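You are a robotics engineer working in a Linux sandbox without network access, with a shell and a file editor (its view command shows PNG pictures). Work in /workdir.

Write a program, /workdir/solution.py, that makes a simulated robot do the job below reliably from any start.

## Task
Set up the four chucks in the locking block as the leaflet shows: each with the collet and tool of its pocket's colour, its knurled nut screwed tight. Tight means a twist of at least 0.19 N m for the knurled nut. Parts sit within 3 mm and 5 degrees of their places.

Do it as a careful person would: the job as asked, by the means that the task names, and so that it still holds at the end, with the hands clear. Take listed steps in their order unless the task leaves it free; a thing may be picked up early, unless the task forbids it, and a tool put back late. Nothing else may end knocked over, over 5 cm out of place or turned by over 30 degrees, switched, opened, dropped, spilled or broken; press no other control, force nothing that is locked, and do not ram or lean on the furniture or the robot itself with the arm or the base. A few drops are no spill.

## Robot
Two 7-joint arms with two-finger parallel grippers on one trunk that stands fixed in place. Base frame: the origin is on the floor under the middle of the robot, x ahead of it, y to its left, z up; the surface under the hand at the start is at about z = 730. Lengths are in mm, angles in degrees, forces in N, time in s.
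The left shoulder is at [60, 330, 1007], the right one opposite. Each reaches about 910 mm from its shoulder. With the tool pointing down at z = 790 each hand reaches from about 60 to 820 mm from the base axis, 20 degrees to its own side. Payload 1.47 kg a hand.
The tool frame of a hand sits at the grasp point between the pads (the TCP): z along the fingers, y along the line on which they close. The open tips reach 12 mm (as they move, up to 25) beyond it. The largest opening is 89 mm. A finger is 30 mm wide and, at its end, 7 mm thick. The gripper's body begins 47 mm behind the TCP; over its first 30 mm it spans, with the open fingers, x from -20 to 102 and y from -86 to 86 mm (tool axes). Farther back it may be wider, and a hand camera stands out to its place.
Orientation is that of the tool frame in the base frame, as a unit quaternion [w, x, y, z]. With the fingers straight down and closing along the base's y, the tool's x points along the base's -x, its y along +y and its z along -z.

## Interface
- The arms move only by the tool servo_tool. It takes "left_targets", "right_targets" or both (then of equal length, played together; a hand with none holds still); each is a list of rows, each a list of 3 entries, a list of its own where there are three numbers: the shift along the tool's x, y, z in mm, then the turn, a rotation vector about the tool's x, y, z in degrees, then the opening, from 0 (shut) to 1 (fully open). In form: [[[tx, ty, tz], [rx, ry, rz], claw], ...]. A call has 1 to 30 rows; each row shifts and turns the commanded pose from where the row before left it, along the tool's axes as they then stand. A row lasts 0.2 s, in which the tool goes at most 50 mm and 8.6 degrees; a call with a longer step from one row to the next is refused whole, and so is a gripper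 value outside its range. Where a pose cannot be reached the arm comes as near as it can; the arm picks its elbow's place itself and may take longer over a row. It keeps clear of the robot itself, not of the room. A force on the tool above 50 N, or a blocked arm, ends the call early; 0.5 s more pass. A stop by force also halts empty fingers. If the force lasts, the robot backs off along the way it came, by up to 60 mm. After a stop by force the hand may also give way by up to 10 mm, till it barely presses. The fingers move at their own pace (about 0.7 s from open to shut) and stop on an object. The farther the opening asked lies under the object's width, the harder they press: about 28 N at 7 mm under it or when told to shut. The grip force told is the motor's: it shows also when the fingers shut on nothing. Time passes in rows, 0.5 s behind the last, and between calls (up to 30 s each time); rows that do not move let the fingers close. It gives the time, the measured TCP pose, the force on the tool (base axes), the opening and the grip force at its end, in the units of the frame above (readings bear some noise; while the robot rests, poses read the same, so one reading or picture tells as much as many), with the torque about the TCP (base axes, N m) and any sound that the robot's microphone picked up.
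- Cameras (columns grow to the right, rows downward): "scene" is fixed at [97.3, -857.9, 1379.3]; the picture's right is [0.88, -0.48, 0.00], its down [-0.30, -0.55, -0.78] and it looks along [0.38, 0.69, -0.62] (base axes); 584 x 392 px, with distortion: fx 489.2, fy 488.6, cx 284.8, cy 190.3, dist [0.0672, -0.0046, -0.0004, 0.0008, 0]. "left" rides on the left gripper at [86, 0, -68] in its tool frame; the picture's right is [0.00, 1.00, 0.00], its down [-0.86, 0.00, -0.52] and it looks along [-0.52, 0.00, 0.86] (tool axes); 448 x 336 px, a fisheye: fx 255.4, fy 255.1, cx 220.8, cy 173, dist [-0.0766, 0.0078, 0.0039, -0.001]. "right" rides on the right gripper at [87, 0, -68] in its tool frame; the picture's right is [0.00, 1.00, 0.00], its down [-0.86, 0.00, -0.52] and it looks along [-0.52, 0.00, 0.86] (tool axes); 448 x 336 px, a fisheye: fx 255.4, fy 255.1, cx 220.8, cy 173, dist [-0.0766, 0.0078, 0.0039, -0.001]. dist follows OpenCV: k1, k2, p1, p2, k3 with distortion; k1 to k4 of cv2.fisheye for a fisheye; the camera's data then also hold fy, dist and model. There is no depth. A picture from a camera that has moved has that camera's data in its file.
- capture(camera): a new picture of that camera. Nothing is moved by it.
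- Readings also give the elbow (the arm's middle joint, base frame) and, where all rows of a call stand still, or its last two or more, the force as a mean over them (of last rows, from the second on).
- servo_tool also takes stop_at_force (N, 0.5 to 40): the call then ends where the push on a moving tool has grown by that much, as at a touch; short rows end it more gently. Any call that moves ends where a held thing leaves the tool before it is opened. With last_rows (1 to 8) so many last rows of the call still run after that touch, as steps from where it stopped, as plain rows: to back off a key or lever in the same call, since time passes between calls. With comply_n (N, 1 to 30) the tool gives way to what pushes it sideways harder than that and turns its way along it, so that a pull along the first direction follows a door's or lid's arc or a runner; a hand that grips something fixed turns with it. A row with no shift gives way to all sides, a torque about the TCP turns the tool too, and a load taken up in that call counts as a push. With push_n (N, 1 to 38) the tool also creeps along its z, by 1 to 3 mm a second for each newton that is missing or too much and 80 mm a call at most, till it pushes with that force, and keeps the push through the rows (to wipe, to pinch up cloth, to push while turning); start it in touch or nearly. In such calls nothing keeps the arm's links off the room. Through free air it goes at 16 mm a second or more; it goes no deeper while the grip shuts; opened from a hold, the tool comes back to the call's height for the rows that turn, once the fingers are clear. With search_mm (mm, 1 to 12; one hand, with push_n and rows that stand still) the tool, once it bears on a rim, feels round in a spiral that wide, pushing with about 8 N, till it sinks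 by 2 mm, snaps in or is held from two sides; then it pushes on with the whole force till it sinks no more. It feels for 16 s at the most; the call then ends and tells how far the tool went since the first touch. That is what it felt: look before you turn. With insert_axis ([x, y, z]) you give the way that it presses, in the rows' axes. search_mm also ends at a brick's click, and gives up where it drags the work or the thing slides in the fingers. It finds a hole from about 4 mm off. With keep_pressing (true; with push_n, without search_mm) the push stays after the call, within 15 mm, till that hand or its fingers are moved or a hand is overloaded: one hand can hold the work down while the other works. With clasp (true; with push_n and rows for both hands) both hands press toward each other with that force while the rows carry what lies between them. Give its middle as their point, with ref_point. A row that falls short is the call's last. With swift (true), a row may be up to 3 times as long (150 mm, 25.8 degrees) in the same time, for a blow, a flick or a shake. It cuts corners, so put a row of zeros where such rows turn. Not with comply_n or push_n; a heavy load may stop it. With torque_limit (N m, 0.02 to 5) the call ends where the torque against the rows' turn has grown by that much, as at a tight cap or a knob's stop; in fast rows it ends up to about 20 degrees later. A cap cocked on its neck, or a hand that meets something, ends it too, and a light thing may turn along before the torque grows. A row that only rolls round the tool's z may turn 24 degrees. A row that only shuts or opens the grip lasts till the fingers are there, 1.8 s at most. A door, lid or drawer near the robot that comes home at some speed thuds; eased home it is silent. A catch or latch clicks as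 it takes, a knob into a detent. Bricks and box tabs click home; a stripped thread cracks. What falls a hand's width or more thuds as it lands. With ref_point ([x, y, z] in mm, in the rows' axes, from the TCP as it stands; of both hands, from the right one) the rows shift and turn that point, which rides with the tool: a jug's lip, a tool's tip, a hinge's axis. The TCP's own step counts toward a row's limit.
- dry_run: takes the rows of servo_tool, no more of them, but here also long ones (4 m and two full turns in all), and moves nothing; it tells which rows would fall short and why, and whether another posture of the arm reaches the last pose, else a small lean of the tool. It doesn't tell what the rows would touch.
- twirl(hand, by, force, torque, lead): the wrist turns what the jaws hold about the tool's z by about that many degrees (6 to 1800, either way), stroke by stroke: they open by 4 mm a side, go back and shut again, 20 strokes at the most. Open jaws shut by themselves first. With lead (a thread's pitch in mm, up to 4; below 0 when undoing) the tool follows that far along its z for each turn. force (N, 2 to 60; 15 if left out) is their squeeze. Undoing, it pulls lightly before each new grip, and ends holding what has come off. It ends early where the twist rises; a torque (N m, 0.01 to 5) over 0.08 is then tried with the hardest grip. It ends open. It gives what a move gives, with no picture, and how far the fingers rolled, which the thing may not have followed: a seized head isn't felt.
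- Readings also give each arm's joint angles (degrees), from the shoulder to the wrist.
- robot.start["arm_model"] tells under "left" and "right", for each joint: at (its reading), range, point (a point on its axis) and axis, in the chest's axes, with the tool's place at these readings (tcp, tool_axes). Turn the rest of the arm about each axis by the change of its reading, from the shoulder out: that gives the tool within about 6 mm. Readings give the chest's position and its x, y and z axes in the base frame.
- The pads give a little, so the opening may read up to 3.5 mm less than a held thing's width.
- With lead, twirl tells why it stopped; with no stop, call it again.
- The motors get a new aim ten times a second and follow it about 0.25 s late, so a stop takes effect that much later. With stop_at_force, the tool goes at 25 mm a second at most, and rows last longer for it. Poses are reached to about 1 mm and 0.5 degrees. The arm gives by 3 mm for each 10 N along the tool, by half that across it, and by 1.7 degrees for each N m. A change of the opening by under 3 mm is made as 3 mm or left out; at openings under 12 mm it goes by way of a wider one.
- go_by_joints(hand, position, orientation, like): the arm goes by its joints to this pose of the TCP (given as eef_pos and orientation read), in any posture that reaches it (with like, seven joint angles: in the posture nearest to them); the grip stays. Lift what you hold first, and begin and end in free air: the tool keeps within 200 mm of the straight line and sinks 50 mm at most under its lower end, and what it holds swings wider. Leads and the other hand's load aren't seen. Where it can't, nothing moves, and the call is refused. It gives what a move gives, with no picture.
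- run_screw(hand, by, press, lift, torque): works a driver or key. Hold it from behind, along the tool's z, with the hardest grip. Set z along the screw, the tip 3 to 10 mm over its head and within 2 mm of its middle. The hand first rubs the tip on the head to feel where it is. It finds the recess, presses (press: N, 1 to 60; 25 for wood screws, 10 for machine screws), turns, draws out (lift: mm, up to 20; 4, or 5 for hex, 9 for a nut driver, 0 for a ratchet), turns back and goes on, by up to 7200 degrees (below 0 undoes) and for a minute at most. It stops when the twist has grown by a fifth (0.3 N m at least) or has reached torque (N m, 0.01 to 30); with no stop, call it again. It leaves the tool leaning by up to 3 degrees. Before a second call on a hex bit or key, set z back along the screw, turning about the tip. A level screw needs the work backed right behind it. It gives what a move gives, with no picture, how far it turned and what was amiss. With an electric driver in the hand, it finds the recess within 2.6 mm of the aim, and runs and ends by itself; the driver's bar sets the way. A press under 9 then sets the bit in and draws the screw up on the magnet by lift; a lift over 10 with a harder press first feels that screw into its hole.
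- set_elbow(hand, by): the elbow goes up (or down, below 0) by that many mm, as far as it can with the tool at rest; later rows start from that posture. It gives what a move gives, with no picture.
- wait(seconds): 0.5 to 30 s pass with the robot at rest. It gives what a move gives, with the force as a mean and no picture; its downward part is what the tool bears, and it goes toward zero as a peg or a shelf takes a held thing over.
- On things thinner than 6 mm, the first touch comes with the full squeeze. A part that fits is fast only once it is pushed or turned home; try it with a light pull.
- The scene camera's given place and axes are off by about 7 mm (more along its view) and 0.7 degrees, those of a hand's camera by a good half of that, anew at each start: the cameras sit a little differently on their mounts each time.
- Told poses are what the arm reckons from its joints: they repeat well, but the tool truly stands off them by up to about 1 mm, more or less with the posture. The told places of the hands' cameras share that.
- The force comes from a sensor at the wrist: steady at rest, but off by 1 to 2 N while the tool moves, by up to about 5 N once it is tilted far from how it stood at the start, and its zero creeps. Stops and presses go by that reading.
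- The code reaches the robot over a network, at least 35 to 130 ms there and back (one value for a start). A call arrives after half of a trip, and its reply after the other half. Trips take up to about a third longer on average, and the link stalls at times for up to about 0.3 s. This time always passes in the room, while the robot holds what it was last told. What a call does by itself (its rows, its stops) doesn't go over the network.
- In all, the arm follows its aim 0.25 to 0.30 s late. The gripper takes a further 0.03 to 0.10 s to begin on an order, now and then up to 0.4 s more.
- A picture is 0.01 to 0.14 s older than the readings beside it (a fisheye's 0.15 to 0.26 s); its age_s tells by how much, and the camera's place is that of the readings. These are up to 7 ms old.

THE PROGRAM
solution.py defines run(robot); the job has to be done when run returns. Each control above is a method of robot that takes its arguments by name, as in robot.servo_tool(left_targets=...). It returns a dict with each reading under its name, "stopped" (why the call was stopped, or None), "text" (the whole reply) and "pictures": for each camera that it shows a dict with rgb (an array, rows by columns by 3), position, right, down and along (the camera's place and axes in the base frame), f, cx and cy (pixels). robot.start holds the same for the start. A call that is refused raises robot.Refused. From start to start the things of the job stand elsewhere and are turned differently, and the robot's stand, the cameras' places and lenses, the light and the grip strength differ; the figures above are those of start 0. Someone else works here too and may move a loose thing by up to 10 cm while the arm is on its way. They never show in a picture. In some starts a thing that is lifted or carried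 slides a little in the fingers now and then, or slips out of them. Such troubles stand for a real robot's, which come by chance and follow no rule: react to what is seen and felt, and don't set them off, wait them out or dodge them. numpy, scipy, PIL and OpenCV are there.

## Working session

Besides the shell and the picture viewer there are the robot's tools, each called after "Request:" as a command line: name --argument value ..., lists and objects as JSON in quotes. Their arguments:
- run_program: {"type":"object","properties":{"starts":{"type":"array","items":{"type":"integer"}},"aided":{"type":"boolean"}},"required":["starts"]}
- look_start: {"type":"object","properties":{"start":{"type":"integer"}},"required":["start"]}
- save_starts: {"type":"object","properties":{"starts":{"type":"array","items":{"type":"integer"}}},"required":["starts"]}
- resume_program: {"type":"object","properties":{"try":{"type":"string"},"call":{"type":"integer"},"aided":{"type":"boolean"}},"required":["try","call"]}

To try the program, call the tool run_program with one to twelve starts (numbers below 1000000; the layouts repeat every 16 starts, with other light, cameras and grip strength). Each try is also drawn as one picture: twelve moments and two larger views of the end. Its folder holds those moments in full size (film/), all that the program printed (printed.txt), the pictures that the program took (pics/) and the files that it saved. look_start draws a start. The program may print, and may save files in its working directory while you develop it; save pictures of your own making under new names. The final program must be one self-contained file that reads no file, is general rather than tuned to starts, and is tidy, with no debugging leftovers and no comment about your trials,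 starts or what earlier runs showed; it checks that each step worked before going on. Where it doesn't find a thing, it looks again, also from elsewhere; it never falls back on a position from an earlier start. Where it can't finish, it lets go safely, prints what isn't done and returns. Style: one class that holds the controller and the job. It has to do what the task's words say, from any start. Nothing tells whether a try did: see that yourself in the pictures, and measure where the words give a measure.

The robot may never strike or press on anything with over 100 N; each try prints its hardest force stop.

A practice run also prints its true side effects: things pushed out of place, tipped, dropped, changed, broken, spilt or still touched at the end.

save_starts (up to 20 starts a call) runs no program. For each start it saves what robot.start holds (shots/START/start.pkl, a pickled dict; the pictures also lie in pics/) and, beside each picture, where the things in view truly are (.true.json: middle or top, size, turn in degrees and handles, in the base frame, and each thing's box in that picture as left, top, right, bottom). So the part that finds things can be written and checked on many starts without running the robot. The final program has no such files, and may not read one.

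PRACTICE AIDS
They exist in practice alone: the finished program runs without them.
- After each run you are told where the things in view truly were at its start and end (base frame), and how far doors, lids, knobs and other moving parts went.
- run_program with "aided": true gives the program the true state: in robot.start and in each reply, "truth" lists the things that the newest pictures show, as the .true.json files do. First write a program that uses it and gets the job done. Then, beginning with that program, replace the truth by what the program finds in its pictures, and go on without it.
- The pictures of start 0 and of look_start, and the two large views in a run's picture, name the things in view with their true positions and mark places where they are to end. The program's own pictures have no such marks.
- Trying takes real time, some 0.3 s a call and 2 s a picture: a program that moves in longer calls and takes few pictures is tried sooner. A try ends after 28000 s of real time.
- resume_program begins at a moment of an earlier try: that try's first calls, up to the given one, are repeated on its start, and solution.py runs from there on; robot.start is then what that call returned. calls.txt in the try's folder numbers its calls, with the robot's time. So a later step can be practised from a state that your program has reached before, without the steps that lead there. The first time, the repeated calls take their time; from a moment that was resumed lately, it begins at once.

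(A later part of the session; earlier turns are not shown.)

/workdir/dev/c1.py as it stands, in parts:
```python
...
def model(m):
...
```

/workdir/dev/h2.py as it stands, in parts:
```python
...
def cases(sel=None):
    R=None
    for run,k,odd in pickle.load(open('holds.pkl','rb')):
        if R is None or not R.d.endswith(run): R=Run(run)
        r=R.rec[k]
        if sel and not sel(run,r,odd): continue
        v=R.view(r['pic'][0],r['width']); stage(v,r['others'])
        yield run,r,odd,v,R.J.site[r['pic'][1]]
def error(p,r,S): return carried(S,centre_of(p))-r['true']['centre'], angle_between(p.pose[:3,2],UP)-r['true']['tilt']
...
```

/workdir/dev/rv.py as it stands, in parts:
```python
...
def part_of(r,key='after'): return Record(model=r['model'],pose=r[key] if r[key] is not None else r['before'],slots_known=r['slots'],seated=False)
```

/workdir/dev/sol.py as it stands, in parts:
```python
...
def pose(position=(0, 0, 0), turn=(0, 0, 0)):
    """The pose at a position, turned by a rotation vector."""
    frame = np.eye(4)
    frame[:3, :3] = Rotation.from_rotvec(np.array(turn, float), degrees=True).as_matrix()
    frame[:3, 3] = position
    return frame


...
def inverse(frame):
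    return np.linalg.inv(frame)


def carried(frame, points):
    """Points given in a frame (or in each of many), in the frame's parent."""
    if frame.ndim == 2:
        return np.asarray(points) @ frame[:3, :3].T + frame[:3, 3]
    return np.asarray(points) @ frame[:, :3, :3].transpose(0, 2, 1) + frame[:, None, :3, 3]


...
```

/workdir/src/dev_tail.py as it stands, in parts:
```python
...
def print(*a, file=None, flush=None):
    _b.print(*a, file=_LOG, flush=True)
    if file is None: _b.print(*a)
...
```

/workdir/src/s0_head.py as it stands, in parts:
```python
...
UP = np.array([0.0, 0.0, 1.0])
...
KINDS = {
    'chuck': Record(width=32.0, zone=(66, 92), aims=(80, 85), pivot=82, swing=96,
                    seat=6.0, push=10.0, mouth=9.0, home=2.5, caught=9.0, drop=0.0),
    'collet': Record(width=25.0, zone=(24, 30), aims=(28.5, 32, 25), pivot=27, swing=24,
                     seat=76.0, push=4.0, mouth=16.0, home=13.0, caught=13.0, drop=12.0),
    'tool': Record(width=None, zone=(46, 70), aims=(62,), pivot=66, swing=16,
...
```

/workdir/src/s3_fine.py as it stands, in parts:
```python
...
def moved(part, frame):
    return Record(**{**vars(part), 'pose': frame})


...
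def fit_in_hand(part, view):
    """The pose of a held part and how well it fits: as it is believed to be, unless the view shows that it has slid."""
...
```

```bash
cd /workdir/src; cat s5_move.py
```

```text
    # ------------------------------------------------------------------------------------------ motions

    def call(self, control, **arguments):
        """Use one of the robot's controls and keep its readings."""
        reply = getattr(self.robot, control)(**arguments)
        self.state.update(reply)
        return reply

    def servo(self, hand, rows, **options):
        """Play rows of shifts and turns; tells why they ended early, if they did."""
        rows = [[list(map(float, shift)), list(map(float, turn)), self.opening[hand] / FULL_OPENING]
                for shift, turn in rows]
        for first in range(0, len(rows), 30):
            stopped = self.call('servo_tool', **{hand + '_targets': rows[first:first + 30]}, **options)['stopped']
            if stopped:
                return stopped
        return None

    def follow(self, hand, frames, **options):
        """Move the tool through poses that lie a row's step apart at the most."""
        steps = zip([self.tool(hand), *frames], frames)
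        return self.servo(hand, [(carried(inverse(a), b[:3, 3]), turn_between(a, b)) for a, b in steps], **options)

    def glide(self, hand, goal, step=30.0, **options):
        """Move the tool along a straight line."""
        start = self.tool(hand)
        shift, turn = carried(inverse(start), goal[:3, 3]), turn_between(start, goal)
        count = int(max(np.linalg.norm(shift) / step, np.linalg.norm(turn) / 6)) + 1
        return self.follow(hand, [start @ pose(shift * k / count, turn * k / count) for k in range(1, count + 1)],
                           **options)

    def line_up(self, hand, goal, within=0.5):
        """Move the tool to a pose nearby, till its origin or the lower end of its load is really there."""
        point = self.load.hold[:3, 3] if self.load else np.zeros(3)
        for _ in range(5):
            tool = self.tool(hand)
            miss = carried(goal, point) - carried(tool, point)
            if np.hypot(*miss[:2]) < within and abs(miss[2]) < 1 and np.linalg.norm(turn_between(tool, goal)) < 0.8:
                return
            self.require_free(self.glide(hand, goal, 15.0))
        self.require_at(hand, goal, 3.0)

    def require_at(self, hand, goal, within):
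        tool = self.tool(hand)
        if np.linalg.norm((tool - goal)[:3, 3]) > within or np.linalg.norm(turn_between(tool, goal)) > 4:
            raise RuntimeError('the %s arm falls short of its goal' % hand)

    def require_free(self, stopped):
        if stopped:
            self.jolted |= 'force' in stopped
            raise RuntimeError('a move ended early: ' + stopped)

    def lower(self, hand, goal, force=5.0, step=3.0):
        """Move gently to a pose; True if something was touched on the way."""
        return self.glide(hand, goal, step, stop_at_force=force) is not None

    def set_fingers(self, hand, opening):
        opening = min(opening, FULL_OPENING)
        if opening != self.opening[hand]:
            self.opening[hand] = opening
            self.servo(hand, [(np.zeros(3), np.zeros(3))])

    def postures(self, hand, goals, joints=None):
        """For many tool poses: the arm's posture, and whether it gets there."""
        return arm_postures(self.arms[hand], SIDES[hand], inverse(self.chest) @ self.site[hand] @ goals, joints)

    def arm_room(self, hand, ground, joints):
        """For many postures: the tool's pose, and how far the forearm stays over all that is on the table."""
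        points, _, tools = arm_chain(self.arms[hand], joints)
        chest = inverse(self.site[hand]) @ self.chest
        forearm = carried(chest, np.linspace(points[:, 3], points[:, 4], 6, axis=1))
        return chest @ tools, (forearm[..., 2] - ground.far[map_cells(forearm)]).min(1) - 60

    def ground(self):
        return terrain(self.leaflet, self.others(self.load and self.load.part))

    def way_room(self, hand, ground, first, last):
        """How far the hand, its load and the forearm stay clear at each step of a move by the joints."""
        tools, room = self.arm_room(hand, ground, np.linspace(first, last, 41))
        points = [body_points(), finger_points(round(self.width(hand)))[::5]]
        if self.load:
            points.append(carried(self.load.hold, skin_of(self.load.part.model, 8.0)))
        return np.minimum(room, room_over(ground.wide, tools, np.vstack(points)))

    def overhead(self, hand, frame, height, joints=None):
        """A pose that the arm reaches over a given one, at a height or more, and its posture."""
        shoulder = carried(inverse(self.site[hand]) @ self.chest, self.arms[hand]['point'][0])
        lift, inward = max(height - frame[2, 3], 0), unit((shoulder - frame[:3, 3]) * (1, 1, 0))
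        goals = np.array([pose(lift * (UP + share * inward)) @ frame for share in (0, 0.15, 0.3, 0.5)])
        joints, reached = self.postures(hand, goals, joints if joints is None else np.tile(joints, (4, 1)))
        return (goals[reached.argmax()], joints[reached.argmax()]) if reached.any() else None

    def travel(self, hand, goal):
        """Take a hand to a pose, rising as far as is needed to clear all on the way."""
        for other in SIDES:
            if other != hand and other not in self.parked:
                self.park(other)
        self.parked.discard(hand)
        self.cross(hand, goal)

    def cross(self, hand, goal):
        ground, start, now = self.ground(), self.tool(hand), self.joints(hand)
        final = self.overhead(hand, goal, -np.inf)
        margin = np.minimum(np.linspace(3, 163, 41), np.linspace(163, 3, 41)).clip(max=20)
        for height in np.arange(min(start[2, 3], goal[2, 3]), 460, 20) if final else ():
            first = self.overhead(hand, start, height, now) if height > start[2, 3] else (start, now)
            last = self.overhead(hand, goal, height, final[1])
            if first and last and (self.way_room(hand, ground, first[1], last[1]) > margin).all():
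                if first[0] is not start:
                    self.require_free(self.glide(hand, first[0]))
                self.sweep(hand, ground, *last)
                if height > goal[2, 3]:
                    self.require_free(self.glide(hand, goal))
                return
        self.log('noway', None, hand, start, goal, now, final)
        raise RuntimeError('there is no clear way for the %s hand' % hand)

    def sweep(self, hand, ground, goal, joints):
        """Bring an arm to a pose and posture by its joints, in legs so short that the robot makes no detour."""
        way = np.linspace(self.joints(hand), joints, 41)
        tools = self.arm_room(hand, ground, way)[0]
        places = tools[:, :3, 3]
        bulge = np.linalg.norm(places - np.linspace(places[0], places[-1], 41), axis=1).max()
        if bulge > 110 or places[:, 2].min() < places[[0, -1], 2].min() - 30:
            self.sweep(hand, ground, tools[20], way[20])
            self.sweep(hand, ground, goal, joints)
            return
        try:
            self.swing(hand, goal, joints)
        except self.robot.Refused:
            self.log('refused', None, hand, way[0], joints)
            self.require_free(self.follow(hand, [*tools[1:-1], goal]))
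        self.log('swept', None, hand, (self.tool(hand) - goal)[:3, 3], self.joints(hand) - joints, joints)
        self.require_at(hand, goal, 8.0)

    def swing(self, hand, goal, joints):
        goal = self.site[hand] @ goal
        x, y, z, w = Rotation.from_matrix(goal[:3, :3]).as_quat().tolist()
        self.require_free(self.call('go_by_joints', hand=hand, position=goal[:3, 3].tolist(),
                                    orientation=[w, x, y, z], like=joints.tolist())['stopped'])

    def park(self, hand):
        side = SIDES[hand]
        rest = self.chest @ pose((260, 600 * side, 20), 235 * side * UP) @ turned('y', 180)
        self.cross(hand, inverse(self.site[hand]) @ rest)
        self.parked.add(hand)

    # ------------------------------------------------------------------------------------------ looking

    def snap(self, hand):
        """A new view from where a hand is, once it has come to rest."""
        self.call('wait', seconds=0.5)
        return make_view(hand, self.call('capture', camera=hand)['pictures'][hand], self.width(hand))

    def viewpoints(self, hand, point, choices):
        """Tool poses that have a point in the picture's middle, for choices of distance, turn and outward lean."""
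        shoulder = carried(inverse(self.site[hand]) @ self.chest, self.arms[hand]['point'][0])
        bearing = np.degrees(np.arctan2(*(point - shoulder)[1::-1]))
        frames = []
        for distance, turn, lean in choices:
            frame = turned('z', bearing) @ turned('y', -lean) @ turned('z', 180 + SIDES[hand] * turn) @ turned('y', 180)
            frames.append(pose(point - carried(frame @ self.camera_seat[hand], distance * UP)) @ frame)
        return np.array(frames)

    def view_of(self, hand, point, distance, turn, lean):
        """A list with the view of a point taken that way, or an empty one if the arm can't get there."""
        goal = self.viewpoints(hand, np.array(point, float), [(distance, turn, lean)])
        if not self.postures(hand, goal)[1][0]:
            return []
        self.travel(hand, goal[0])
        return [self.snap(hand)]

    def nearer_hand(self, point):
        return 'left' if carried(self.site['left'], point)[1] > 0 else 'right'

    def close_views(self, point, count, views=(), target=None):
        """Add near and open views of a point to those given, each from another side, till there are so many."""
        views, hand = list(views), self.nearer_hand(point)
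        choices = grid((190, 240, 300), np.arange(-150, 151, 30), (0, 20, 40, 55))
        goals, ground = self.viewpoints(hand, point, choices), self.ground()
        joints, reached = self.postures(hand, goals)
        room = np.minimum(room_over(ground.far, goals, np.vstack([body_points(), finger_points(89)])[::9]),
                          self.arm_room(hand, ground, joints)[1])
        eyes = (goals @ self.camera_seat[hand])[:, :3, 3]
        sight = np.linspace(point, eyes, 60, axis=1)[:, 3:]
        hidden = (sight[..., 2] < terrain(self.leaflet, self.others(target)).wide[map_cells(sight)]).sum(1)
        plain = choices[:, 0] / 12 + strain(joints) / 3 + 6 * hidden.clip(max=4)
        plain += np.maximum(angle_between(eyes - point, UP) - 32, 0) / 2 + np.where(reached & (room > 15), 0, np.inf)
        while len(views) < count:
            cost = plain + np.abs(joints - self.joints(hand)).max(1) / 40
            for view in views:
                cost += np.maximum(45 - angle_between(eyes - point, view.eye[:3, 3] - point), 0) / 2
            if not np.isfinite(cost).any():
                raise RuntimeError('the %s hand has no place to look from' % hand)
            self.travel(hand, goals[cost.argmin()])
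            self.set_fingers(hand, FULL_OPENING)
            views.append(self.read(self.snap(hand)))
        return views

    def table_views(self, hand, turn=0):
        """Views straight down on a hand's half of the table."""
        side, views = SIDES[hand], []
        self.set_fingers(hand, FULL_OPENING)
        for x, y in ((-120, 330), (70, 390), (70, 130), (-120, 110)):
            views += self.view_of(hand, (x, side * y, TABLE_TOP), 330, turn, 30 if turn == 0 else 15)
        return views

    def site_views(self, hand):
        """Views of a hand's half of the table and, from all sides, of the block."""
        views = self.table_views(hand)
        for turn, lean in ((0, 5), (80, 15), (150, 10), (-80, 15), (-150, 10)):
            views += self.view_of(hand, (0, 75 * SIDES[hand], BLOCK_TOP), 230, turn, lean)
        return views

    def feel_height(self, hand):
        """Touch the block's top with the fingertips, and put the site at that height."""
        spot = np.array([0, 75.0 * SIDES[hand], BLOCK_TOP])
        goals = np.array([pose(spot, turn * UP) @ turned('y', 180) @ pose(-finger_tip(0) * UP) for turn in (0, 180)])
        joints, reached = self.postures(hand, goals)
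        goal = goals[np.argmin(strain(joints) + 1000 * ~reached)]
        self.travel(hand, raised(goal, 120))
        self.set_fingers(hand, 0.0)
        if not self.lower(hand, raised(goal, 10), step=5.0) and self.lower(hand, raised(goal, -10), 3.0, 0.6):
            self.call('wait', seconds=0.5)
            self.site[hand] = self.site[hand] @ pose(UP * (self.tool(hand) - goal)[2, 3])
        self.glide(hand, raised(goal, 120))
        self.set_fingers(hand, FULL_OPENING)

    def survey(self):
        """Find the block, set the cameras right by it, and find the leaflet and the parts."""
        views = [self.start_view(hand) for hand in SIDES]
        for hand, x in product(SIDES, (-50, 100)):
            if self.find_block(views):
                break
            views += self.view_of(hand, (x, 120 * SIDES[hand], TABLE_TOP), 400, 0, 30)
        else:
            if not self.find_block(views):
                raise RuntimeError('the locking block is not to be seen')
        for hand in SIDES:
            self.site[hand] = self.site['left']
            views += self.site_views(hand)
            own = [view for view in views if view.hand == hand]
            self.calibrate_afresh(hand, own)
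            self.feel_height(hand)
            self.calibrate(hand, own, 0.01)
        self.find_leaflet([self.read(view) for view in views])
        self.detect([self.read(view) for view in views])
```

```bash
cd /workdir/src; sed -n 1,270p s6_job.py
```

```text
    # ------------------------------------------------------------------------------------------ planning

    def reach_costs(self, hand, ground, goals):
        """For many tool poses: what it costs the arm to be there and to rise from there, infinite if it can't."""
        joints, reached = self.postures(hand, goals)
        reached &= self.arm_room(hand, ground, joints)[1] > 0
        if reached.any():
            reached[reached] = self.postures(hand, raised(goals[reached], 110), joints[reached])[1]
        return np.where(reached, strain(joints), np.inf)

    def taking_costs(self, ground, grasps, width):
        """For many grasps: what it costs to have the hand there, and the opening to come with."""
        askew, cost = np.abs(grasps[:, 2, 1]), np.full(len(grasps), np.inf)
        able = (askew < 0.3) & (grasps[:, 2, 2] < -0.35)
        if able.any():
            room = hand_room(ground, grasps[able], (width, width + 9))
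            # Thin things are pinched with the fingertips right down on what they lie on.
            least = np.where((width < 15) & (grasps[able, 2, 2] < -0.98), -2.5, 1)
            cost[able] = np.where(room > least, 3 * np.maximum(2 - room, 0), np.inf)
        if np.isinf(cost).all():
            return cost, None
        roomy = hand_room(ground, grasps, (width + 20,)) > 2
        crowded = room_over(ground.wide, grasps, finger_points(round(width + 9))) < 4
        return cost + 4 * ~roomy + 4 * crowded + 20 * askew + 12 * (1 + grasps[:, 2, 2]), width + np.where(roomy, 20, 9)

    def misgivings(self, hand, grasps):
        """For many grasps: a cost for being like one that has failed."""
        cost = np.zeros(len(grasps))
        for failed in self.failures:
            near = np.linalg.norm((grasps - failed.grasp)[:, :3, 3], axis=1) < 30
            cost += near * (12 * (turn_angles(grasps, failed.grasp) < 35) + 4 * (hand == failed.hand))
        return cost

    def plan(self, part, seats, most_slant=105):
        """The best way to take a part to one of some seats, or None."""
        ground, reach, best = terrain(self.leaflet, self.others(part)), {}, Record(cost=np.inf)
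        # The turns about the part's axis begin with the one at which the fingers close along a level line.
        turns = turns_about_z(0 if is_standing(part) else np.degrees(np.arctan2(part.pose[2, 1], part.pose[2, 0])))
        apart = np.subtract.outer(np.arange(24), np.arange(24))

        def reaching(key, goals):
            if key not in reach:
                reach[key] = self.reach_costs(key[0], ground, goals)
            return reach[key]

        for base, slant, frame in grips(part.model):
            if base >= best.cost or abs(slant) > most_slant or not seats:
                continue
            grasps = part.pose @ turns @ frame
            taking, openings = self.taking_costs(ground, grasps, grip_width(part.model))
            for hand, (k, seat) in product(SIDES, enumerate(seats)) if np.isfinite(taking).any() else ():
                cost = base + taking + reaching((hand, slant), grasps) + self.misgivings(hand, grasps)
                cost += 3 * (hand in self.parked)
                if cost.min() + seat.cost >= best.cost:
                    continue
                places = seat.pose @ turns @ frame
                giving = letting_go(ground, part.model, seat, places)[0]
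                if np.isfinite(giving).any():
                    cost = cost[:, None] + giving + reaching((hand, slant, k), places)
                    cost += np.where(apart % 12 * seat.keyed, np.inf, np.abs((apart + 12) % 24 - 12) / 8)
                    i, j = np.unravel_index(cost.argmin(), cost.shape)
                    if cost[i, j] < best.cost:
                        best = Record(cost=cost[i, j], hand=hand, part=part, seat=seat, grasp=grasps[i],
                                      opening=openings[i], slant=slant)
        return best if np.isfinite(best.cost) else None

    def placing(self, seats):
        """The best of some seats for the held part as it now lies in the fingers, with its pose there, or None."""
        load, ground, best = self.load, self.ground(), Record(cost=np.inf)
        for seat in seats:
            goals = seat.pose @ turns_about_z()[::12 if seat.keyed else 1]
            places = goals @ inverse(load.hold)
            cost, drop = letting_go(ground, load.part.model, seat, places, slack=3.0)
            cost += self.reach_costs(load.hand, ground, places) + turn_angles(places, self.tool(load.hand)) / 120
            if cost.min() < best.cost:
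                best = Record(cost=cost.min(), seat=seat, goal=goals[cost.argmin()], drop=drop[cost.argmin()])
        return best if np.isfinite(best.cost) else None

    def final_seats(self, part):
        """The places in the block that are ready for a part."""
        kind, colour = part.model
        return [Record(pose=pose((x, y, KINDS[kind].seat)), pocket=k, final=True, keyed=kind == 'chuck',
                       drop=KINDS[kind].drop, cost=0.0)
                for k, (x, y) in enumerate(POCKETS)
                if len(self.stacks[k]) == list(KINDS).index(kind) and colour in (None, k)]

    def free_spots(self, part):
        """Open places on the board, apart from where a part is."""
        height = terrain(self.leaflet, self.others(part)).far
        return [spot for spot in grid((-100, -135), (80, 0, -80, -160, -240, -320), [0])
                if height[map_cells(spot)] < 1 and np.linalg.norm((spot - patch_of(part))[:2]) > 30]

    def standing_seats(self, part):
        """Free places where a part can be stood upright, to be taken anew."""
        kind, height = part.model[0], terrain(self.leaflet, self.others(part)).wide
        holes = {'chuck': [(x, y, STAND_TOP - 48.4, STAND_TOP) for x, y in STAND_HOLES]
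                 + [(x, y, KINDS['chuck'].seat + 5, BLOCK_TOP + 5) for x, y in POCKETS],
                 'tool': [(*RACK_HOLES[part.model[1] or 0], 0, RACK[4])]}
        if kind not in holes:
            return [spare_seat(pose(spot)) for spot in self.free_spots(part)]
        return [spare_seat(pose(hole[:3])) for hole in np.array(holes[kind], float)
                if height[map_cells(hole)] <= hole[3] + 1 and np.linalg.norm(hole[:3] - part.pose[:3, 3]) > 20]

    def lying_seats(self, part):
        """Open places where a part can be laid on its side; with its top toward the robot it is easiest to take."""
        radius, middle = max(r for r, _, _ in OUTLINES[part.model]), UP * length_of(part.model) / 2
        return [spare_seat(pose(spot + radius * UP, yaw * UP) @ turned('y', 90) @ pose(-middle), 4.0, cost)
                for spot in self.free_spots(part)[::-2] for yaw, cost in ((180, 0), (90, 8), (270, 8), (0, 16))]

    def inverted_seats(self, part):
        """Open places for a short part that stands on its head and has no room to be turned over where it is."""
        if part.pose[2, 2] > -0.7 or part.model[0] not in ('nut', 'collet') or patch_of(part)[0] < -90:
            return []
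        return [spare_seat(pose(spot + length_of(part.model) * UP) @ turned('y', 180)) for spot in self.free_spots(part)]

    def plan_for(self, part):
        """The best next move for a part: to its seat or to a spare place, or that of a part in its way."""
        finals = self.final_seats(part)
        direct = self.plan(part, finals, {'chuck': 60, 'nut': 15}.get(part.model[0], 105))
        if direct and (direct.cost < 45 or part.model[0] == 'tool'):
            return direct
        spares = self.standing_seats(part)
        while move := self.plan(part, spares):
            kept, part.pose = part.pose, move.seat.pose
            onward = self.plan(part, finals, 15)
            part.pose = kept
            if onward:
                return direct if direct and direct.cost < move.cost + 15 else move
            spares = [seat for seat in spares if seat is not move.seat]
        if direct is None and not is_standing(part):
            direct = self.plan(part, self.lying_seats(part), 150) or self.plan(part, self.inverted_seats(part), 180)
        return direct or self.plan_clearing(part)

    def plan_clearing(self, part):
        """A move that takes a loose neighbour out of the way of a part, or None."""
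        for other in sorted(self.others(part), key=lambda other: np.linalg.norm(patch_of(other) - patch_of(part))):
            if not other.seated and np.linalg.norm(patch_of(other) - patch_of(part)) < 90:
                spares = [seat for seat in self.standing_seats(other)
                          if np.linalg.norm(seat.pose[:3, 3] - patch_of(part)) > 100]
                if move := self.plan(other, spares):
                    return move
        return None

    def plan_nudge(self, part):
        """The best stroke that moves a part which can't be taken as it lies, or None."""
        ground, best = terrain(self.leaflet, self.others(part)), Record(cost=np.inf)
        found = list(strokes(ground, part))
        for hand in SIDES if found else ():
            cost, firsts, lasts = map(np.array, zip(*found))
            cost += self.misgivings(hand, firsts) + self.reach_costs(hand, ground, firsts) / 2
            cost += self.reach_costs(hand, ground, lasts) / 2
            if cost.min() < best.cost:
                best = Record(cost=cost.min(), hand=hand, grasp=firsts[cost.argmin()], last=lasts[cost.argmin()])
        return best if np.isfinite(best.cost) else None

    # ------------------------------------------------------------------------------------------ taking

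    def nudge(self, part):
        """Roll or push a part a little way with the shut fingers."""
        stroke = self.plan_nudge(part)
        if stroke is None:
            raise RuntimeError('no hand can get at the %s' % name_of(part))
        hand, first = stroke.hand, stroke.grasp
        self.log('nudge', part, hand, stroke.cost, first[:3, 3], stroke.last[:3, 3], first[:3, 1])
        self.failures.append(stroke)
        above = raised(first, max(25 - hand_room(self.ground(), first[None], (0,))[0], 30))
        self.travel(hand, raised(above, 40))
        self.set_fingers(hand, 0.0)
        self.line_up(hand, above, 0.8)
        self.lower(hand, first, 7.0, 2.0)
        self.lower(hand, pose((stroke.last - first)[:3, 3]) @ self.tool(hand), 15.0)
        self.require_free(self.glide(hand, raised(self.tool(hand), (above - first)[2, 3] + 40), 10.0))

    def track(self, part, hand):
        """Put a part's pose right by a look from where the hand is, and give the change; raises if it isn't there."""
        view = self.read(self.snap(hand))
        stage(view, self.others(part))
        slack = (2, 2, 0.2, 0, 0, 2) if is_standing(part) else (1.5, 1.5, 1, 2, 2, 2)
        fit, share = polish(part, [view], slack, reaches=(6, 4, 3, 2))
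        score, sight = support(fit, [view])
        self.log('track', part, fit, share, score, sight)
        if share < PRESENT_SHARE:
            raise RuntimeError('the %s is no longer where it was' % name_of(part))
        change, part.pose = fit.pose @ inverse(part.pose), fit.pose
        return change

    def take(self, move):
        """Pick a part up, and check that it is in the fingers."""
        hand, part, grasp = move.hand, move.part, move.grasp
        width, ground = grip_width(part.model), self.ground()
        above = max(18 - hand_room(ground, grasp[None], (width,))[0], 20)
        self.travel(hand, raised(grasp, max(above, top_of(part) + 40 - grasp[2, 3])))
        self.set_fingers(hand, move.opening)
        grasp = self.track(part, hand) @ grasp
        self.line_up(hand, raised(grasp, self.tool(hand)[2, 3] - grasp[2, 3]), 0.8)
        touched = self.lower(hand, grasp, 4.0, 5.0)
        grasp = self.track(part, hand) @ grasp
        if touched and self.tool(hand)[2, 3] > grasp[2, 3] + 3:
            raise RuntimeError('the fingers met something over the %s' % name_of(part))
        if not touched:
            self.line_up(hand, grasp, 0.8)
            if width < 15 and not is_standing(part):
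                self.lower(hand, raised(grasp, -3), 2.5, 0.5)
        self.set_fingers(hand, 0.0)
        self.log('shut', part)
        if not -4 < self.width(hand) - width < 3:
            self.set_fingers(hand, move.opening)
            raise RuntimeError('the fingers did not close on the %s' % name_of(part))
        self.load = Record(hand=hand, part=part, hold=squared(inverse(self.tool(hand)) @ part.pose))
        rise = 12 - room_over(self.ground().wide, part.pose[None], skin_of(part.model, 4.0))[0]
        # A part that is taken from the side may swing down as it rises.
        rise += KINDS[part.model[0]].pivot * (1 - abs(part.pose[2, 2]))
        self.require_free(self.glide(hand, raised(self.tool(hand), max(rise, 25)), 10.0))
        self.check_load()

    def holds_load(self):
        return self.width(self.load.hand) > grip_width(self.load.part.model) - 4

    def check_load(self):
        """Put the pose of the held part right by a new view, and give that view; raises if the part is gone."""
        load = self.load
        view = self.read(self.snap(load.hand))
        if not self.holds_load():
            raise RuntimeError('the %s has left the fingers' % name_of(load.part))
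        stage(view, self.others(load.part))
        load.part.pose = view.tool @ load.hold
        fit, *shares = fit_in_hand(load.part, view)
        fit = with_slots(fit, [view], trust=0.8)
        self.log('hold', load.part, fit, *shares)
        load.part.pose, load.hold = fit.pose, inverse(view.tool) @ fit.pose
        return view

    # ------------------------------------------------------------------------------------------ placing

    def seat_shift(self, seat, view):
        """By how much a view shows a seat to lie off where the arm reckons it to be."""
        if seat.final and self.stacks[seat.pocket]:
            base = self.stacks[seat.pocket][:2][-1]
            stage(view, self.others(base))
            return (polish(base, [view], (1, 1, 0, 0, 0, 0), reaches=(3, 2, 1.5))[0].pose - base.pose)[:3, 3]
        stage(view, self.parts)
        contour = fixture_contour()
        rows, columns, _ = pixels_in_sight(view, contour[:, :3])
        shown = view.depth[rows, columns] > np.linalg.norm(contour[:, :3] - view.eye[:3, 3], axis=1) - 8
        near = np.linalg.norm((contour[:, :3] - seat.pose[:3, 3])[:, :2], axis=1) < 100
        points, *edges = matched_edges(view, contour[shown & near], 3)
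        shift = least_squares(lambda shift: np.append(edge_misses(view, points + (*shift, 0), *edges), shift),
                              np.zeros(2), loss='cauchy', f_scale=0.6).x
        return np.append(shift, 0)

    def hover(self, seats):
        """Carry the held part over the best of some seats; gives the placing, put right by a look from there."""
        load = self.load
        for _ in range(3):
            place, before = self.placing(seats), load.hold
            if place is None:
                raise RuntimeError('the hand cannot place the %s as it holds it' % name_of(load.part))
            place.above = 12 - room_over(self.ground().wide, place.goal[None], skin_of(load.part.model, 4.0))[0]
            self.travel(load.hand, raised(place.goal, place.above) @ inverse(load.hold))
            view = self.check_load()
            slide = part_gap(moved(load.part, before), moved(load.part, load.hold))
            if slide < 4 and np.linalg.norm(turn_between(before, load.hold)) < 12:
                shift = self.seat_shift(place.seat, view)
                self.log('shift', load.part, shift)
                place.goal = pose(shift) @ place.goal
                return place
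        raise RuntimeError('the %s keeps sliding in the fingers' % name_of(load.part))

    def insert(self, place):
```

```bash
cd /workdir/src; sed -n 270,530p s6_job.py
```

```text
    def insert(self, place):
        """Lower the held part into its seat, trying round about where it catches; gives how far short it stays."""
        load = self.load
        hand, kind = load.hand, KINDS[load.part.model[0]]

        def tool_at(goal, height):
            return raised(goal, height) @ inverse(load.hold)

        def shortfall():
            return (self.tool(hand) @ load.hold - place.goal)[2, 3]

        mouth = kind.mouth if place.seat.final else place.above - 9
        self.line_up(hand, tool_at(place.goal, place.above), 0.8)
        if self.lower(hand, tool_at(place.goal, mouth), kind.push, 4.0):
            return shortfall()
        across = unit(self.tool(hand)[:3, 1] * (1, 1, 0))
        tries = TURNED_TRIES if place.seat.keyed else SHIFTED_TRIES
        for x, y, turn in tries if place.seat.final or mouth > 15 else tries[:1]:
            goal = pose(x * np.cross(across, -UP) + y * across) @ place.goal @ turned('z', turn)
            if shortfall() < mouth - 1:
                self.require_free(self.glide(hand, raised(self.tool(hand), mouth - shortfall())))
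            self.line_up(hand, tool_at(goal, mouth))
            touched = self.lower(hand, tool_at(goal, place.drop or -3), kind.push, 1.5)
            self.call('wait', seconds=0.5)
            self.log('down', load.part, (x, y, turn), touched, shortfall())
            if shortfall() > self.leeway(place, kind.home) and not (x or y or turn):
                self.check_load()
            if shortfall() < self.leeway(place, kind.home) or not self.holds_load():
                break
        return shortfall()

    @staticmethod
    def leeway(place, limit):
        """How far short of a seat a part may stay."""
        return max(limit if place.seat.final else min(limit, place.above - 20), place.drop + 2)

    def put(self, seats):
        """Bring the held part to one of some seats and let it go there; gives that seat."""
        hand, part = self.load.hand, self.load.part
        for _ in range(3):
            place = self.hover(seats)
            if self.insert(place) < self.leeway(place, KINDS[part.model[0]].caught) and self.holds_load():
                self.let_go()
                part.pose = place.goal
                return place.seat
            self.require_free(self.glide(hand, raised(place.goal, place.above) @ inverse(self.load.hold), 10.0))
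            self.check_load()
        raise RuntimeError('the %s does not go into its place' % name_of(part))

    def let_go(self):
        hand, part = self.load.hand, self.load.part
        part.pose, self.load = self.tool(hand) @ self.load.hold, None
        self.set_fingers(hand, grip_width(part.model) + 9)

    def withdraw(self, hand):
        """Raise a hand till it is clear of all under it."""
        rise = 15 - hand_room(self.ground(), self.tool(hand)[None], (0, self.width(hand)))[0]
        if rise > 0:
            self.require_free(self.glide(hand, raised(self.tool(hand), max(rise, 30)), 10.0))

    def sits_right(self, part, hand):
        """Whether a look from where the hand is shows a part at the place and height where it should be."""
        view = self.read(self.snap(hand))
        stage(view, self.others(part))
        fit, share = polish(part, [view], (0.4, 0.4, 3, 1, 1, 1), reaches=(6, 4, 3, 2))
        score, sight = support(fit, [view])
        self.log('check', part, fit, share, score, sight)
        return part_gap(fit, part) < 3.2 and share > PRESENT_SHARE

    def stack_up(self, part, seat):
        part.pose, part.seated = seat.pose, True
        self.stacks[seat.pocket].append(part)

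    def tighten(self, pocket):
        """Screw a nut down till its twist is reached, and see that it has gone down."""
        nut, ground = self.stacks[pocket][-1], self.ground()
        goals = pose((*POCKETS[pocket], TWIRL_HEIGHTS[0])) @ turns_about_z() @ turned('y', 180)
        costs = {hand: self.reach_costs(hand, ground, goals) + self.misgivings(hand, goals) + 5 * (hand in self.parked)
                 + turn_angles(goals, self.tool(hand)) / 60 for hand in SIDES}
        hand = min(costs, key=lambda hand: costs[hand].min())
        goal = goals[costs[hand].argmin()]
        self.failures.append(Record(hand=hand, grasp=goal))
        self.travel(hand, raised(goal, 80))
        self.set_fingers(hand, grip_width(nut.model) + 16)
        shift = pose(self.seat_shift(Record(final=True, pocket=pocket), self.read(self.snap(hand))))
        goal = shift @ goal
        self.line_up(hand, raised(goal, 80), 0.8)
        if self.lower(hand, goal, 5.0, 5.0):
            raise RuntimeError('the fingers met something over the nut')
        for height in TWIRL_HEIGHTS:
            self.line_up(hand, raised(goal, height - goal[2, 3]))
            reply = self.call('twirl', hand=hand, by=360 * (height - TWIRL_FLOOR) / THREAD_LEAD, force=20,
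                              torque=NUT_TWIST, lead=THREAD_LEAD)
            self.log('twirl', nut, reply['stopped'], reply.get('fingers rolled'), self.tool(hand)[2, 3])
            self.opening[hand] = self.width(hand)
            if reply['stopped']:
                break
        nut.pose = shift @ pose((*POCKETS[pocket], KINDS['nut'].seat - NUT_TRAVEL))
        self.withdraw(hand)
        self.tight[pocket] = self.sits_right(nut, hand) and 'rose to the torque' in str(reply['stopped'])

    # ------------------------------------------------------------------------------------------ the job

    def search(self, point=None):
        """Look for the missing parts: first round a point where one was lost, then over the whole table."""
        views = []
        if point is not None:
            views = self.close_views(np.append(point[:2], 50), 4)
            self.review(views)
        for turn, hand in product((0, 90, -90), sorted(SIDES, key=lambda hand: hand in self.parked)):
            if self.missing():
                views += [self.read(view) for view in self.table_views(hand, turn)]
                self.review(views)

    def inspect(self, part):
        """A part as it is seen from close by: the same with its pose put right, one found there anew, or None."""
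        point = patch_of(part)
        views = self.close_views(point, 2, target=part)
        if is_standing(part) and self.confirm(part, views):
            return part
        for count in (4, 6):
            views = self.close_views(point, count, views, part)
            self.review(views, point)
            near = [other for other in self.parts if other.model == part.model and other.sure and not other.seated
                    and np.linalg.norm(patch_of(other) - point) < 25]
            if near or part.model in self.missing():
                break
        return near[0] if near else None

    def advance(self, part):
        """Make one move that brings a part nearer to its seat."""
        part = self.inspect(part)
        if part is None:
            return
        for seat in self.final_seats(part):
            if part_gap(part, moved(part, seat.pose)) < 2.2:
                return self.stack_up(part, seat)
        tried = sum(np.linalg.norm(failed.grasp[:3, 3] - patch_of(part)) < 50 for failed in self.failures)
        move = self.plan_for(part)
        if move is None or (tried % 4 == 3 and self.plan_nudge(part)):
            return self.nudge(part)
        self.log('plan', move.part, move)
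        self.failures.append(move)
        self.take(move)
        seat = self.put(self.final_seats(move.part) if move.seat.final else [move.seat])
        self.withdraw(move.hand)
        if not seat.final or self.sits_right(move.part, move.hand):
            self.failures.pop()
            if seat.final:
                self.stack_up(move.part, seat)

    def stand_aside(self):
        self.put(self.standing_seats(self.load.part))

    def carry_aside(self):
        """Bring the held part, however it lies in the fingers, over a free spot of the board."""
        hand = self.load.hand
        for spot in self.free_spots(self.load.part):
            goal = pose(spot + 120 * UP - (self.tool(hand) @ self.load.hold)[:3, 3]) @ self.tool(hand)
            if self.overhead(hand, raised(goal, -100), -np.inf):
                return self.travel(hand, goal)

    def put_aside(self):
        """Free the hand of its load: stand it in a spare place, or else lower it till it touches and let it go."""
        for way in (self.stand_aside, self.carry_aside):
            if self.load and self.holds_load():
                self.succeeds(way)
        if self.load and self.holds_load():
            self.lower(self.load.hand, raised(self.tool(self.load.hand), -300), 5.0, 5.0)
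            self.let_go()

    def recover(self):
        """After a move that failed: get the hands free and clear, and look for what has left them."""
        lost = self.load
        self.put_aside()
        self.load, point = None, lost and self.tool(lost.hand)[:3, 3]
        for hand in SIDES:
            self.withdraw(hand)
        if lost:
            self.parts = self.others(lost.part)
        if self.jolted and self.leaflet is not None:
            for hand in SIDES:
                self.calibrate(hand, self.site_views(hand), 0.01)
            self.jolted = False
        if lost:
            self.search(point)

    def succeeds(self, step, *arguments):
        try:
            step(*arguments)
        except (RuntimeError, self.robot.Refused) as trouble:
            print('Trouble:', trouble)
            return False
        return True

    def attempt(self, step, *arguments):
        """Take a step, and recover from what goes wrong in it; tells whether nothing did."""
        if self.succeeds(step, *arguments):
            return True
        if not self.succeeds(self.recover):
            self.succeeds(self.recover)
        return False

    def urgency(self, part, troubles):
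        """A key to sort by: first what gave no trouble, lies close to the block, stands upright, is near the hand."""
        patch = patch_of(part)
        return (sum(np.linalg.norm(patch - spot) < 25 for spot in troubles),
                is_standing(part) or abs(patch[0]) > 90 or abs(patch[1]) > 200,
                not is_standing(part), self.nearer_hand(patch) in self.parked)

    def fit_all(self, kind):
        """Seat the four parts of one kind."""
        troubles, sought = [], []
        for _ in range(24):
            if self.missing() and sought.count(self.missing()) < 2:
                sought.append(self.missing())
                self.attempt(self.search)
            ready = [part for part in self.parts if part.model[0] == kind and not part.seated and self.final_seats(part)]
            if not ready:
                return
            part = min(ready, key=lambda part: self.urgency(part, troubles))
            spot = patch_of(part)
            if not self.attempt(self.advance, part):
                troubles.append(spot)

    def tighten_all(self):
        for _, pocket in product(range(3), range(len(POCKETS))):
            if len(self.stacks[pocket]) == len(KINDS) and not self.tight[pocket]:
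                self.attempt(self.tighten, pocket)

    def report(self):
        """Print what isn't done."""
        for colour, stack, tight in zip(COLOURS, self.stacks, self.tight):
            if len(stack) < len(KINDS):
                print('Not done: the %s pocket lacks its %s.' % (colour, ', '.join(list(KINDS)[len(stack):])))
            elif not tight:
                print('Not done: the nut in the %s pocket is not known to be tight.' % colour)
        if all(self.tight):
            print('All four chucks are set up and their nuts are tight.')

    def run(self):
        if self.attempt(self.survey):
            for kind in KINDS:
                self.checkpoint(kind)
                self.fit_all(kind)
            self.checkpoint('tighten')
            self.tighten_all()
        for hand in SIDES:
            if hand not in self.parked:
                self.attempt(self.park, hand)
        self.report()


def run(robot):
    ChuckSetter(robot).run()
```

```bash
cd /workdir/dev; cat h1.py h2.py h3.py ed.py rv.py odd.py
```

```text
# dataset of in-hand views: index only
from rv import *
import glob,os
D=[]; rnd=np.random.default_rng(0)
for d in sorted(glob.glob('/workdir/runs/018_*')+glob.glob('/workdir/runs/02[0-9]*')):
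    if not os.path.exists(d+'/rec.pkl') or not os.path.exists(d+'/ck_end.pkl'): continue
    R=Run(d); last=None
    for k,r in enumerate(R.rec):
        if r['tag']!='hold' or r['true'] is None or r['pic'][0] not in R.pic: last=r; continue
        S=R.J.site[r['pic'][1]]
        e=lambda key: np.linalg.norm(carried(S,centre_of(part_of(r,key)))-r['true']['centre'])
        first=last is None or last['tag']!='hold'; last=r
        odd=e('before')>3 or e('after')>3 or angle_between(r['before'][:3,2],UP)>10
        if not first and e('before')>6: continue
        if odd or rnd.random()<0.2: D.append((os.path.basename(d),k,bool(odd)))
print(len(D),sum(x[2] for x in D)); pickle.dump(D,open('holds.pkl','wb'))
from rv import *
import time
def cases(sel=None):
    R=None
    for run,k,odd in pickle.load(open('holds.pkl','rb')):
        if R is None or not R.d.endswith(run): R=Run(run)
        r=R.rec[k]
        if sel and not sel(run,r,odd): continue
        v=R.view(r['pic'][0],r['width']); stage(v,r['others'])
        yield run,r,odd,v,R.J.site[r['pic'][1]]
def error(p,r,S): return carried(S,centre_of(p))-r['true']['centre'], angle_between(p.pose[:3,2],UP)-r['true']['tilt']
if __name__=='__main__':
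    h=int(sys.argv[1]); E=[]; t=time.time(); n=[0]
    def sel(*a): n[0]+=1; return n[0]%2==h
    for run,r,odd,v,S in cases(sel):
        fit,*sh=fit_in_hand(part_of(r,'before'),v)
        e,a=error(fit,r,S); e0,a0=error(part_of(r,'before'),r,S); E.append((np.linalg.norm(e),abs(a),np.linalg.norm(e0)))
        if np.linalg.norm(e)>2.6 or abs(a)>2.5 or np.linalg.norm(e0)>4: print('BAD' if np.linalg.norm(e)>3.5 or abs(a)>4 else 'ok ',run,r['pic'][0],r['model'],'before',e0.round(1),round(a0),'after',e.round(1),round(a,1),np.round(sh,2))
    print('mean',np.mean(E,0),'median',np.median(E,0),len(E),time.time()-t)
from h2 import *
ims=[]
for run,r,odd,v,S in cases(lambda run,r,odd:(run,r['pic'][0]) in (('022_start4',295),('020_start8',865),('018_start1',260),('022_start5',771))):
    part=part_of(r,'before'); view=v
    out=[]
    for start in [part]+slides(part,v):
        fit, share = polish(start, [view], (1, 0.5, 1.5, 0.5, 2, 2), view.tool, (6, 3, 2))
        e,a=error(fit,r,S); out.append((np.linalg.norm(e),a,share,len(contour_of(fit,view)),*support(fit,[view]),np.linalg.norm(error(start,r,S)[0]),fit))
    print(run,r['model'],'err ang share count score sight starterr')
    A=np.array([o[:-1] for o in out]); print(A)
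    best=fit_in_hand(part,v)[0]; e,a=error(best,r,S); true=moved(best,pose(-e)@best.pose)
    for o in (best,true): ims.append(draw(v,[o],carried(v.tool,(0,0,22)),40,380,False))
show(ims,4)
import os
os.chdir('/workdir/src')
def sub(f,a,b):
    s=open(f).read(); assert s.count(a)==1,(f,a[:60],s.count(a)); open(f,'w').write(s.replace(a,b))
def between(f,a,b,new):
    s=open(f).read(); assert s.count(a)==1,(f,a[:60],s.count(a)); i=s.index(a); j=s.index(b,i+1) if b else len(s); open(f,'w').write(s[:i]+new+s[j:])
# views of a run: rv.Run(dir).view(call)
from ds import *
import os
class Run:
    def __init__(s,d,ck='end'):
        s.d=d=d if d.startswith('/') else '/workdir/runs/'+d
        s.J=ChuckSetter.__new__(ChuckSetter); vars(s.J).update(pickle.load(open(f'{d}/ck_{ck}.pkl','rb')))
        s.rec=pickle.load(open(f'{d}/rec.pkl','rb')) if os.path.exists(f'{d}/rec.pkl') else []
        caps=[int(l.split()[0]) for l in open(f'{d}/calls.txt') if l.strip().endswith('capture')]
        pics=[f for f in sorted(glob.glob(f'{d}/pics/*.png'),key=lambda f:int(os.path.basename(f).split('_')[0])) if not os.path.basename(f).startswith('000_')]
        s.pic=dict(zip(caps[::-1],pics[::-1]))
    def view(s,call,width=88.8):
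        f=s.pic[call]; hand='left' if 'left' in os.path.basename(f) else 'right'
        v=s.J.read(make_view(hand,load_pic(f),width)); v.file=f; return v
def draw(v,parts,c,half=40,size=420,fix=True,im=None):
    im,T=crop(v,v.rgb if im is None else im,c,half,size); im=np.ascontiguousarray(im)
    stage(v,parts)
    for k,p in enumerate(parts):
        for u in T(project(v,contour_of(p,v)[:,:3])): cv2.circle(im,tuple((u*4).round().astype(int)),4,(0,255,255) if k else (255,0,255),-1,cv2.LINE_AA,2)
    if fix:
        for u in T(project(v,fixture_contour()[:,:3])): cv2.circle(im,tuple((u*4).round().astype(int)),4,(255,128,0),-1,cv2.LINE_AA,2)
    return im
def show(ims,cols=4):
    while len(ims)%cols: ims=ims+[0*ims[0]]
    cv2.imwrite('/workdir/dev/t.png',np.vstack([np.hstack(ims[i:i+cols]) for i in range(0,len(ims),cols)])[...,::-1])
def part_of(r,key='after'): return Record(model=r['model'],pose=r[key] if r[key] is not None else r['before'],slots_known=r['slots'],seated=False)
# odd.py run... : the unusual lines of the logs
import sys,re,numpy as np
def vec(s,k):
    m=re.search(k+r' \[([^\]]*)\]',s); return np.array(m.group(1).split(),float) if m else np.zeros(3)
for d in sys.argv[1:]:
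    print('=====',d); last=None; plan=None
    for l in open(f'/workdir/runs/{d}/log.txt'):
        l=re.sub(r'\[ +','[',re.sub(' +',' ',l.rstrip())); w=l.split()
        if not w or l.startswith('==') or l.startswith('site') or 'STOP twirl' in l: continue
        tag=w[2] if l.startswith('#') else ''
        odd=True
        def tl():
            m=re.search(r'tilt ([\d.]+)/(\d+)',l); return abs(float(m.group(1))-float(m.group(2))) if m else 0
        if tag=='plan': plan=l; odd=float(re.search(r'cost (\d+)',l).group(1))>22 or 'False' in l
        elif tag in('shut',): odd=False
        elif tag=='cross': odd='True' in l
        elif tag=='swept': V=[np.array(x.split(','),float) for x in re.findall(r'\[([^\]]*)\]',l)]; odd=np.abs(V[0]).max()>2.5 or np.abs(V[1][[1,3,4,5,6]]).max()>30
        elif tag=='shift': odd=np.abs(vec(l,':')).max()>1
        elif tag=='down': odd='(0, 0, 0)' not in l or float(w[-1])>2 or float(w[-1])<-2
        elif tag=='twirl': odd='rose' in l and float(w[-2])>200 or 'None' in l and float(w[-2])<900
        elif tag in('found','seen','track'): odd=np.abs(vec(l,'err')).max()>(2.5 if tag=='found' else 2.3) or tl()>4 or float(w[-3])<0.36 or np.abs(vec(l,'mv')).max()>1.5
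        elif tag=='check': odd=np.abs(vec(l,'mv')).max()>1.5 or float(w[-3])<0.36
        elif tag=='hold': odd=np.abs(vec(l,'err')).max()>2.3 or tl()>2.5 or float(w[-2])-float(w[-1])>0.18 or float(w[-1])<0.35
        if odd and l!=last: print(l[:175]); last=l
```

```bash
cd /workdir/dev; cat > h4.py <<'E'
from h2 import *
for run,r,odd,v,S in cases(lambda run,r,odd:odd):
    part=part_of(r,'before'); e0,a0=error(part,r,S)
    if np.linalg.norm(e0)<3.2 and abs(a0)<3: continue
    best,sh=fit_in_hand(part,v); e,a=error(best,r,S); true=moved(best,pose(-e)@best.pose)
    T=inverse(v.tool); piv=KINDS[part.model[0]].pivot*UP
    f=lambda p: carried(T@p.pose,piv).round(1)
    sw=lambda p: np.degrees(np.arctan2((T@p.pose)[0,2],-(T@p.pose)[2,2])).round()
    print(run,r['pic'][0],r['model'],'before',f(part),sw(part),'fit',f(best),sw(best),'true',f(true),'dtilt',round(a,1),'share %.2f'%sh,'w',r['width'])
E
OMP_NUM_THREADS=1 python h4.py
```

```text
018_start1 260 ('chuck', None) before [-1.4 -0.  16.9] -30.0 fit [-3.2  0.1 18.1] -0.0 true [-2.9  1.2 14.5] dtilt 1.3 share 0.62 w 30.8
018_start2 201 ('chuck', None) before [-1.7 -0.  16. ] 30.0 fit [-4.4  0.7 15.9] -6.0 true [-3.6  1.3 15.7] dtilt -0.1 share 0.73 w 30.8
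018_start2 245 ('collet', 0) before [11.1  0.  20.6] -15.0 fit [11.   0.4 20.6] -15.0 true [13.7  1.2 18.6] dtilt 0.2 share 0.43 w 24.8
018_start3 218 ('chuck', None) before [-10.9  -0.   11.6] 0.0 fit [-9.3  0.3 11.7] 6.0 true [-9.9  0.3 11.6] dtilt 0.0 share 0.66 w 31.6
020_start11 238 ('chuck', None) before [-1.5  0.  17. ] -30.0 fit [ 0.3 -0.3 16.3] 11.0 true [ 0.2 -0.6 14. ] dtilt 0.5 share 0.59 w 30.8
020_start11 243 ('chuck', None) before [ 1.  -0.3 15.6] 12.0 fit [ 2.2 -0.3 15.2] 18.0 true [ 1.8 -0.8 15.1] dtilt 0.7 share 0.72 w 30.8
020_start12 203 ('chuck', None) before [-0.2 -0.1 11.6] 0.0 fit [ 0.3 -0.2 13.8] 0.0 true [-1.1  0.3 15.6] dtilt 0.1 share 0.74 w 32.0
020_start12 296 ('chuck', None) before [-6.5 -0.  19.9] -30.0 fit [-8.2  0.4 20.3] -22.0 true [-8.5 -0.4 19.7] dtilt 0.6 share 0.62 w 30.9
020_start7 353 ('collet', 0) before [11.3 -0.2 21.5] -63.0 fit [13.5 -0.2 23.1] -78.0 true [13.9 -0.3 22.1] dtilt 1.3 share 0.69 w 23.1
020_start7 471 ('tool', 0) before [ 2.5  0.1 10.8] 16.0 fit [ 2.5  0.2 10.8] 16.0 true [-0.9  0.3 14.8] dtilt -0.9 share 0.71 w 6.0
020_start8 166 ('chuck', None) before [-1.6  0.  16.7] 30.0 fit [-3.1  0.5 17.8] -15.0 true [-2.6 -1.  17.9] dtilt 0.7 share 0.62 w 30.8
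020_start8 865 ('chuck', None) before [-0.5 -0.  11.6] 0.0 fit [-1.  -0.1 14.3] -1.0 true [ 1.8 -0.1 10.4] dtilt 0.2 share 0.62 w 31.2
020_start8 903 ('chuck', None) before [-1.6  0.  16.9] 30.0 fit [-4.1  0.3 17.6] -13.0 true [-3.7 -0.5 18.3] dtilt -0.1 share 0.72 w 30.8
022_start4 295 ('chuck', None) before [-2.7  0.  19.8] 75.0 fit [-11.9  -0.1  20.1] 19.0 true [-7.2 -0.7 13.7] dtilt -1.6 share 0.49 w 31.7
022_start4 359 ('chuck', None) before [-7.2 -0.  19.9] -15.0 fit [-8.6 -0.3 19.9] 9.0 true [-8.2 -0.6 19.9] dtilt 0.1 share 0.55 w 30.7
022_start6 844 ('nut', None) before [-11.2  -0.   20.7] -120.0 fit [-12.6   0.4  19.6] -120.0 true [-15.7   0.4  20.3] dtilt -2.8 share 0.54 w 41.8
022_start6 850 ('nut', None) before [-12.8   0.4  19.7] -121.0 fit [-12.8   0.4  19.8] -121.0 true [-14.9  -0.2  21.9] dtilt 3.0 share 0.36 w 41.8
022_start9 170 ('chuck', None) before [-0.1 -0.  12. ] -0.0 fit [ 0.5  0.1 15.5] -0.0 true [-1.2 -0.4 16.8] dtilt 0.4 share 0.65 w 30.8
```

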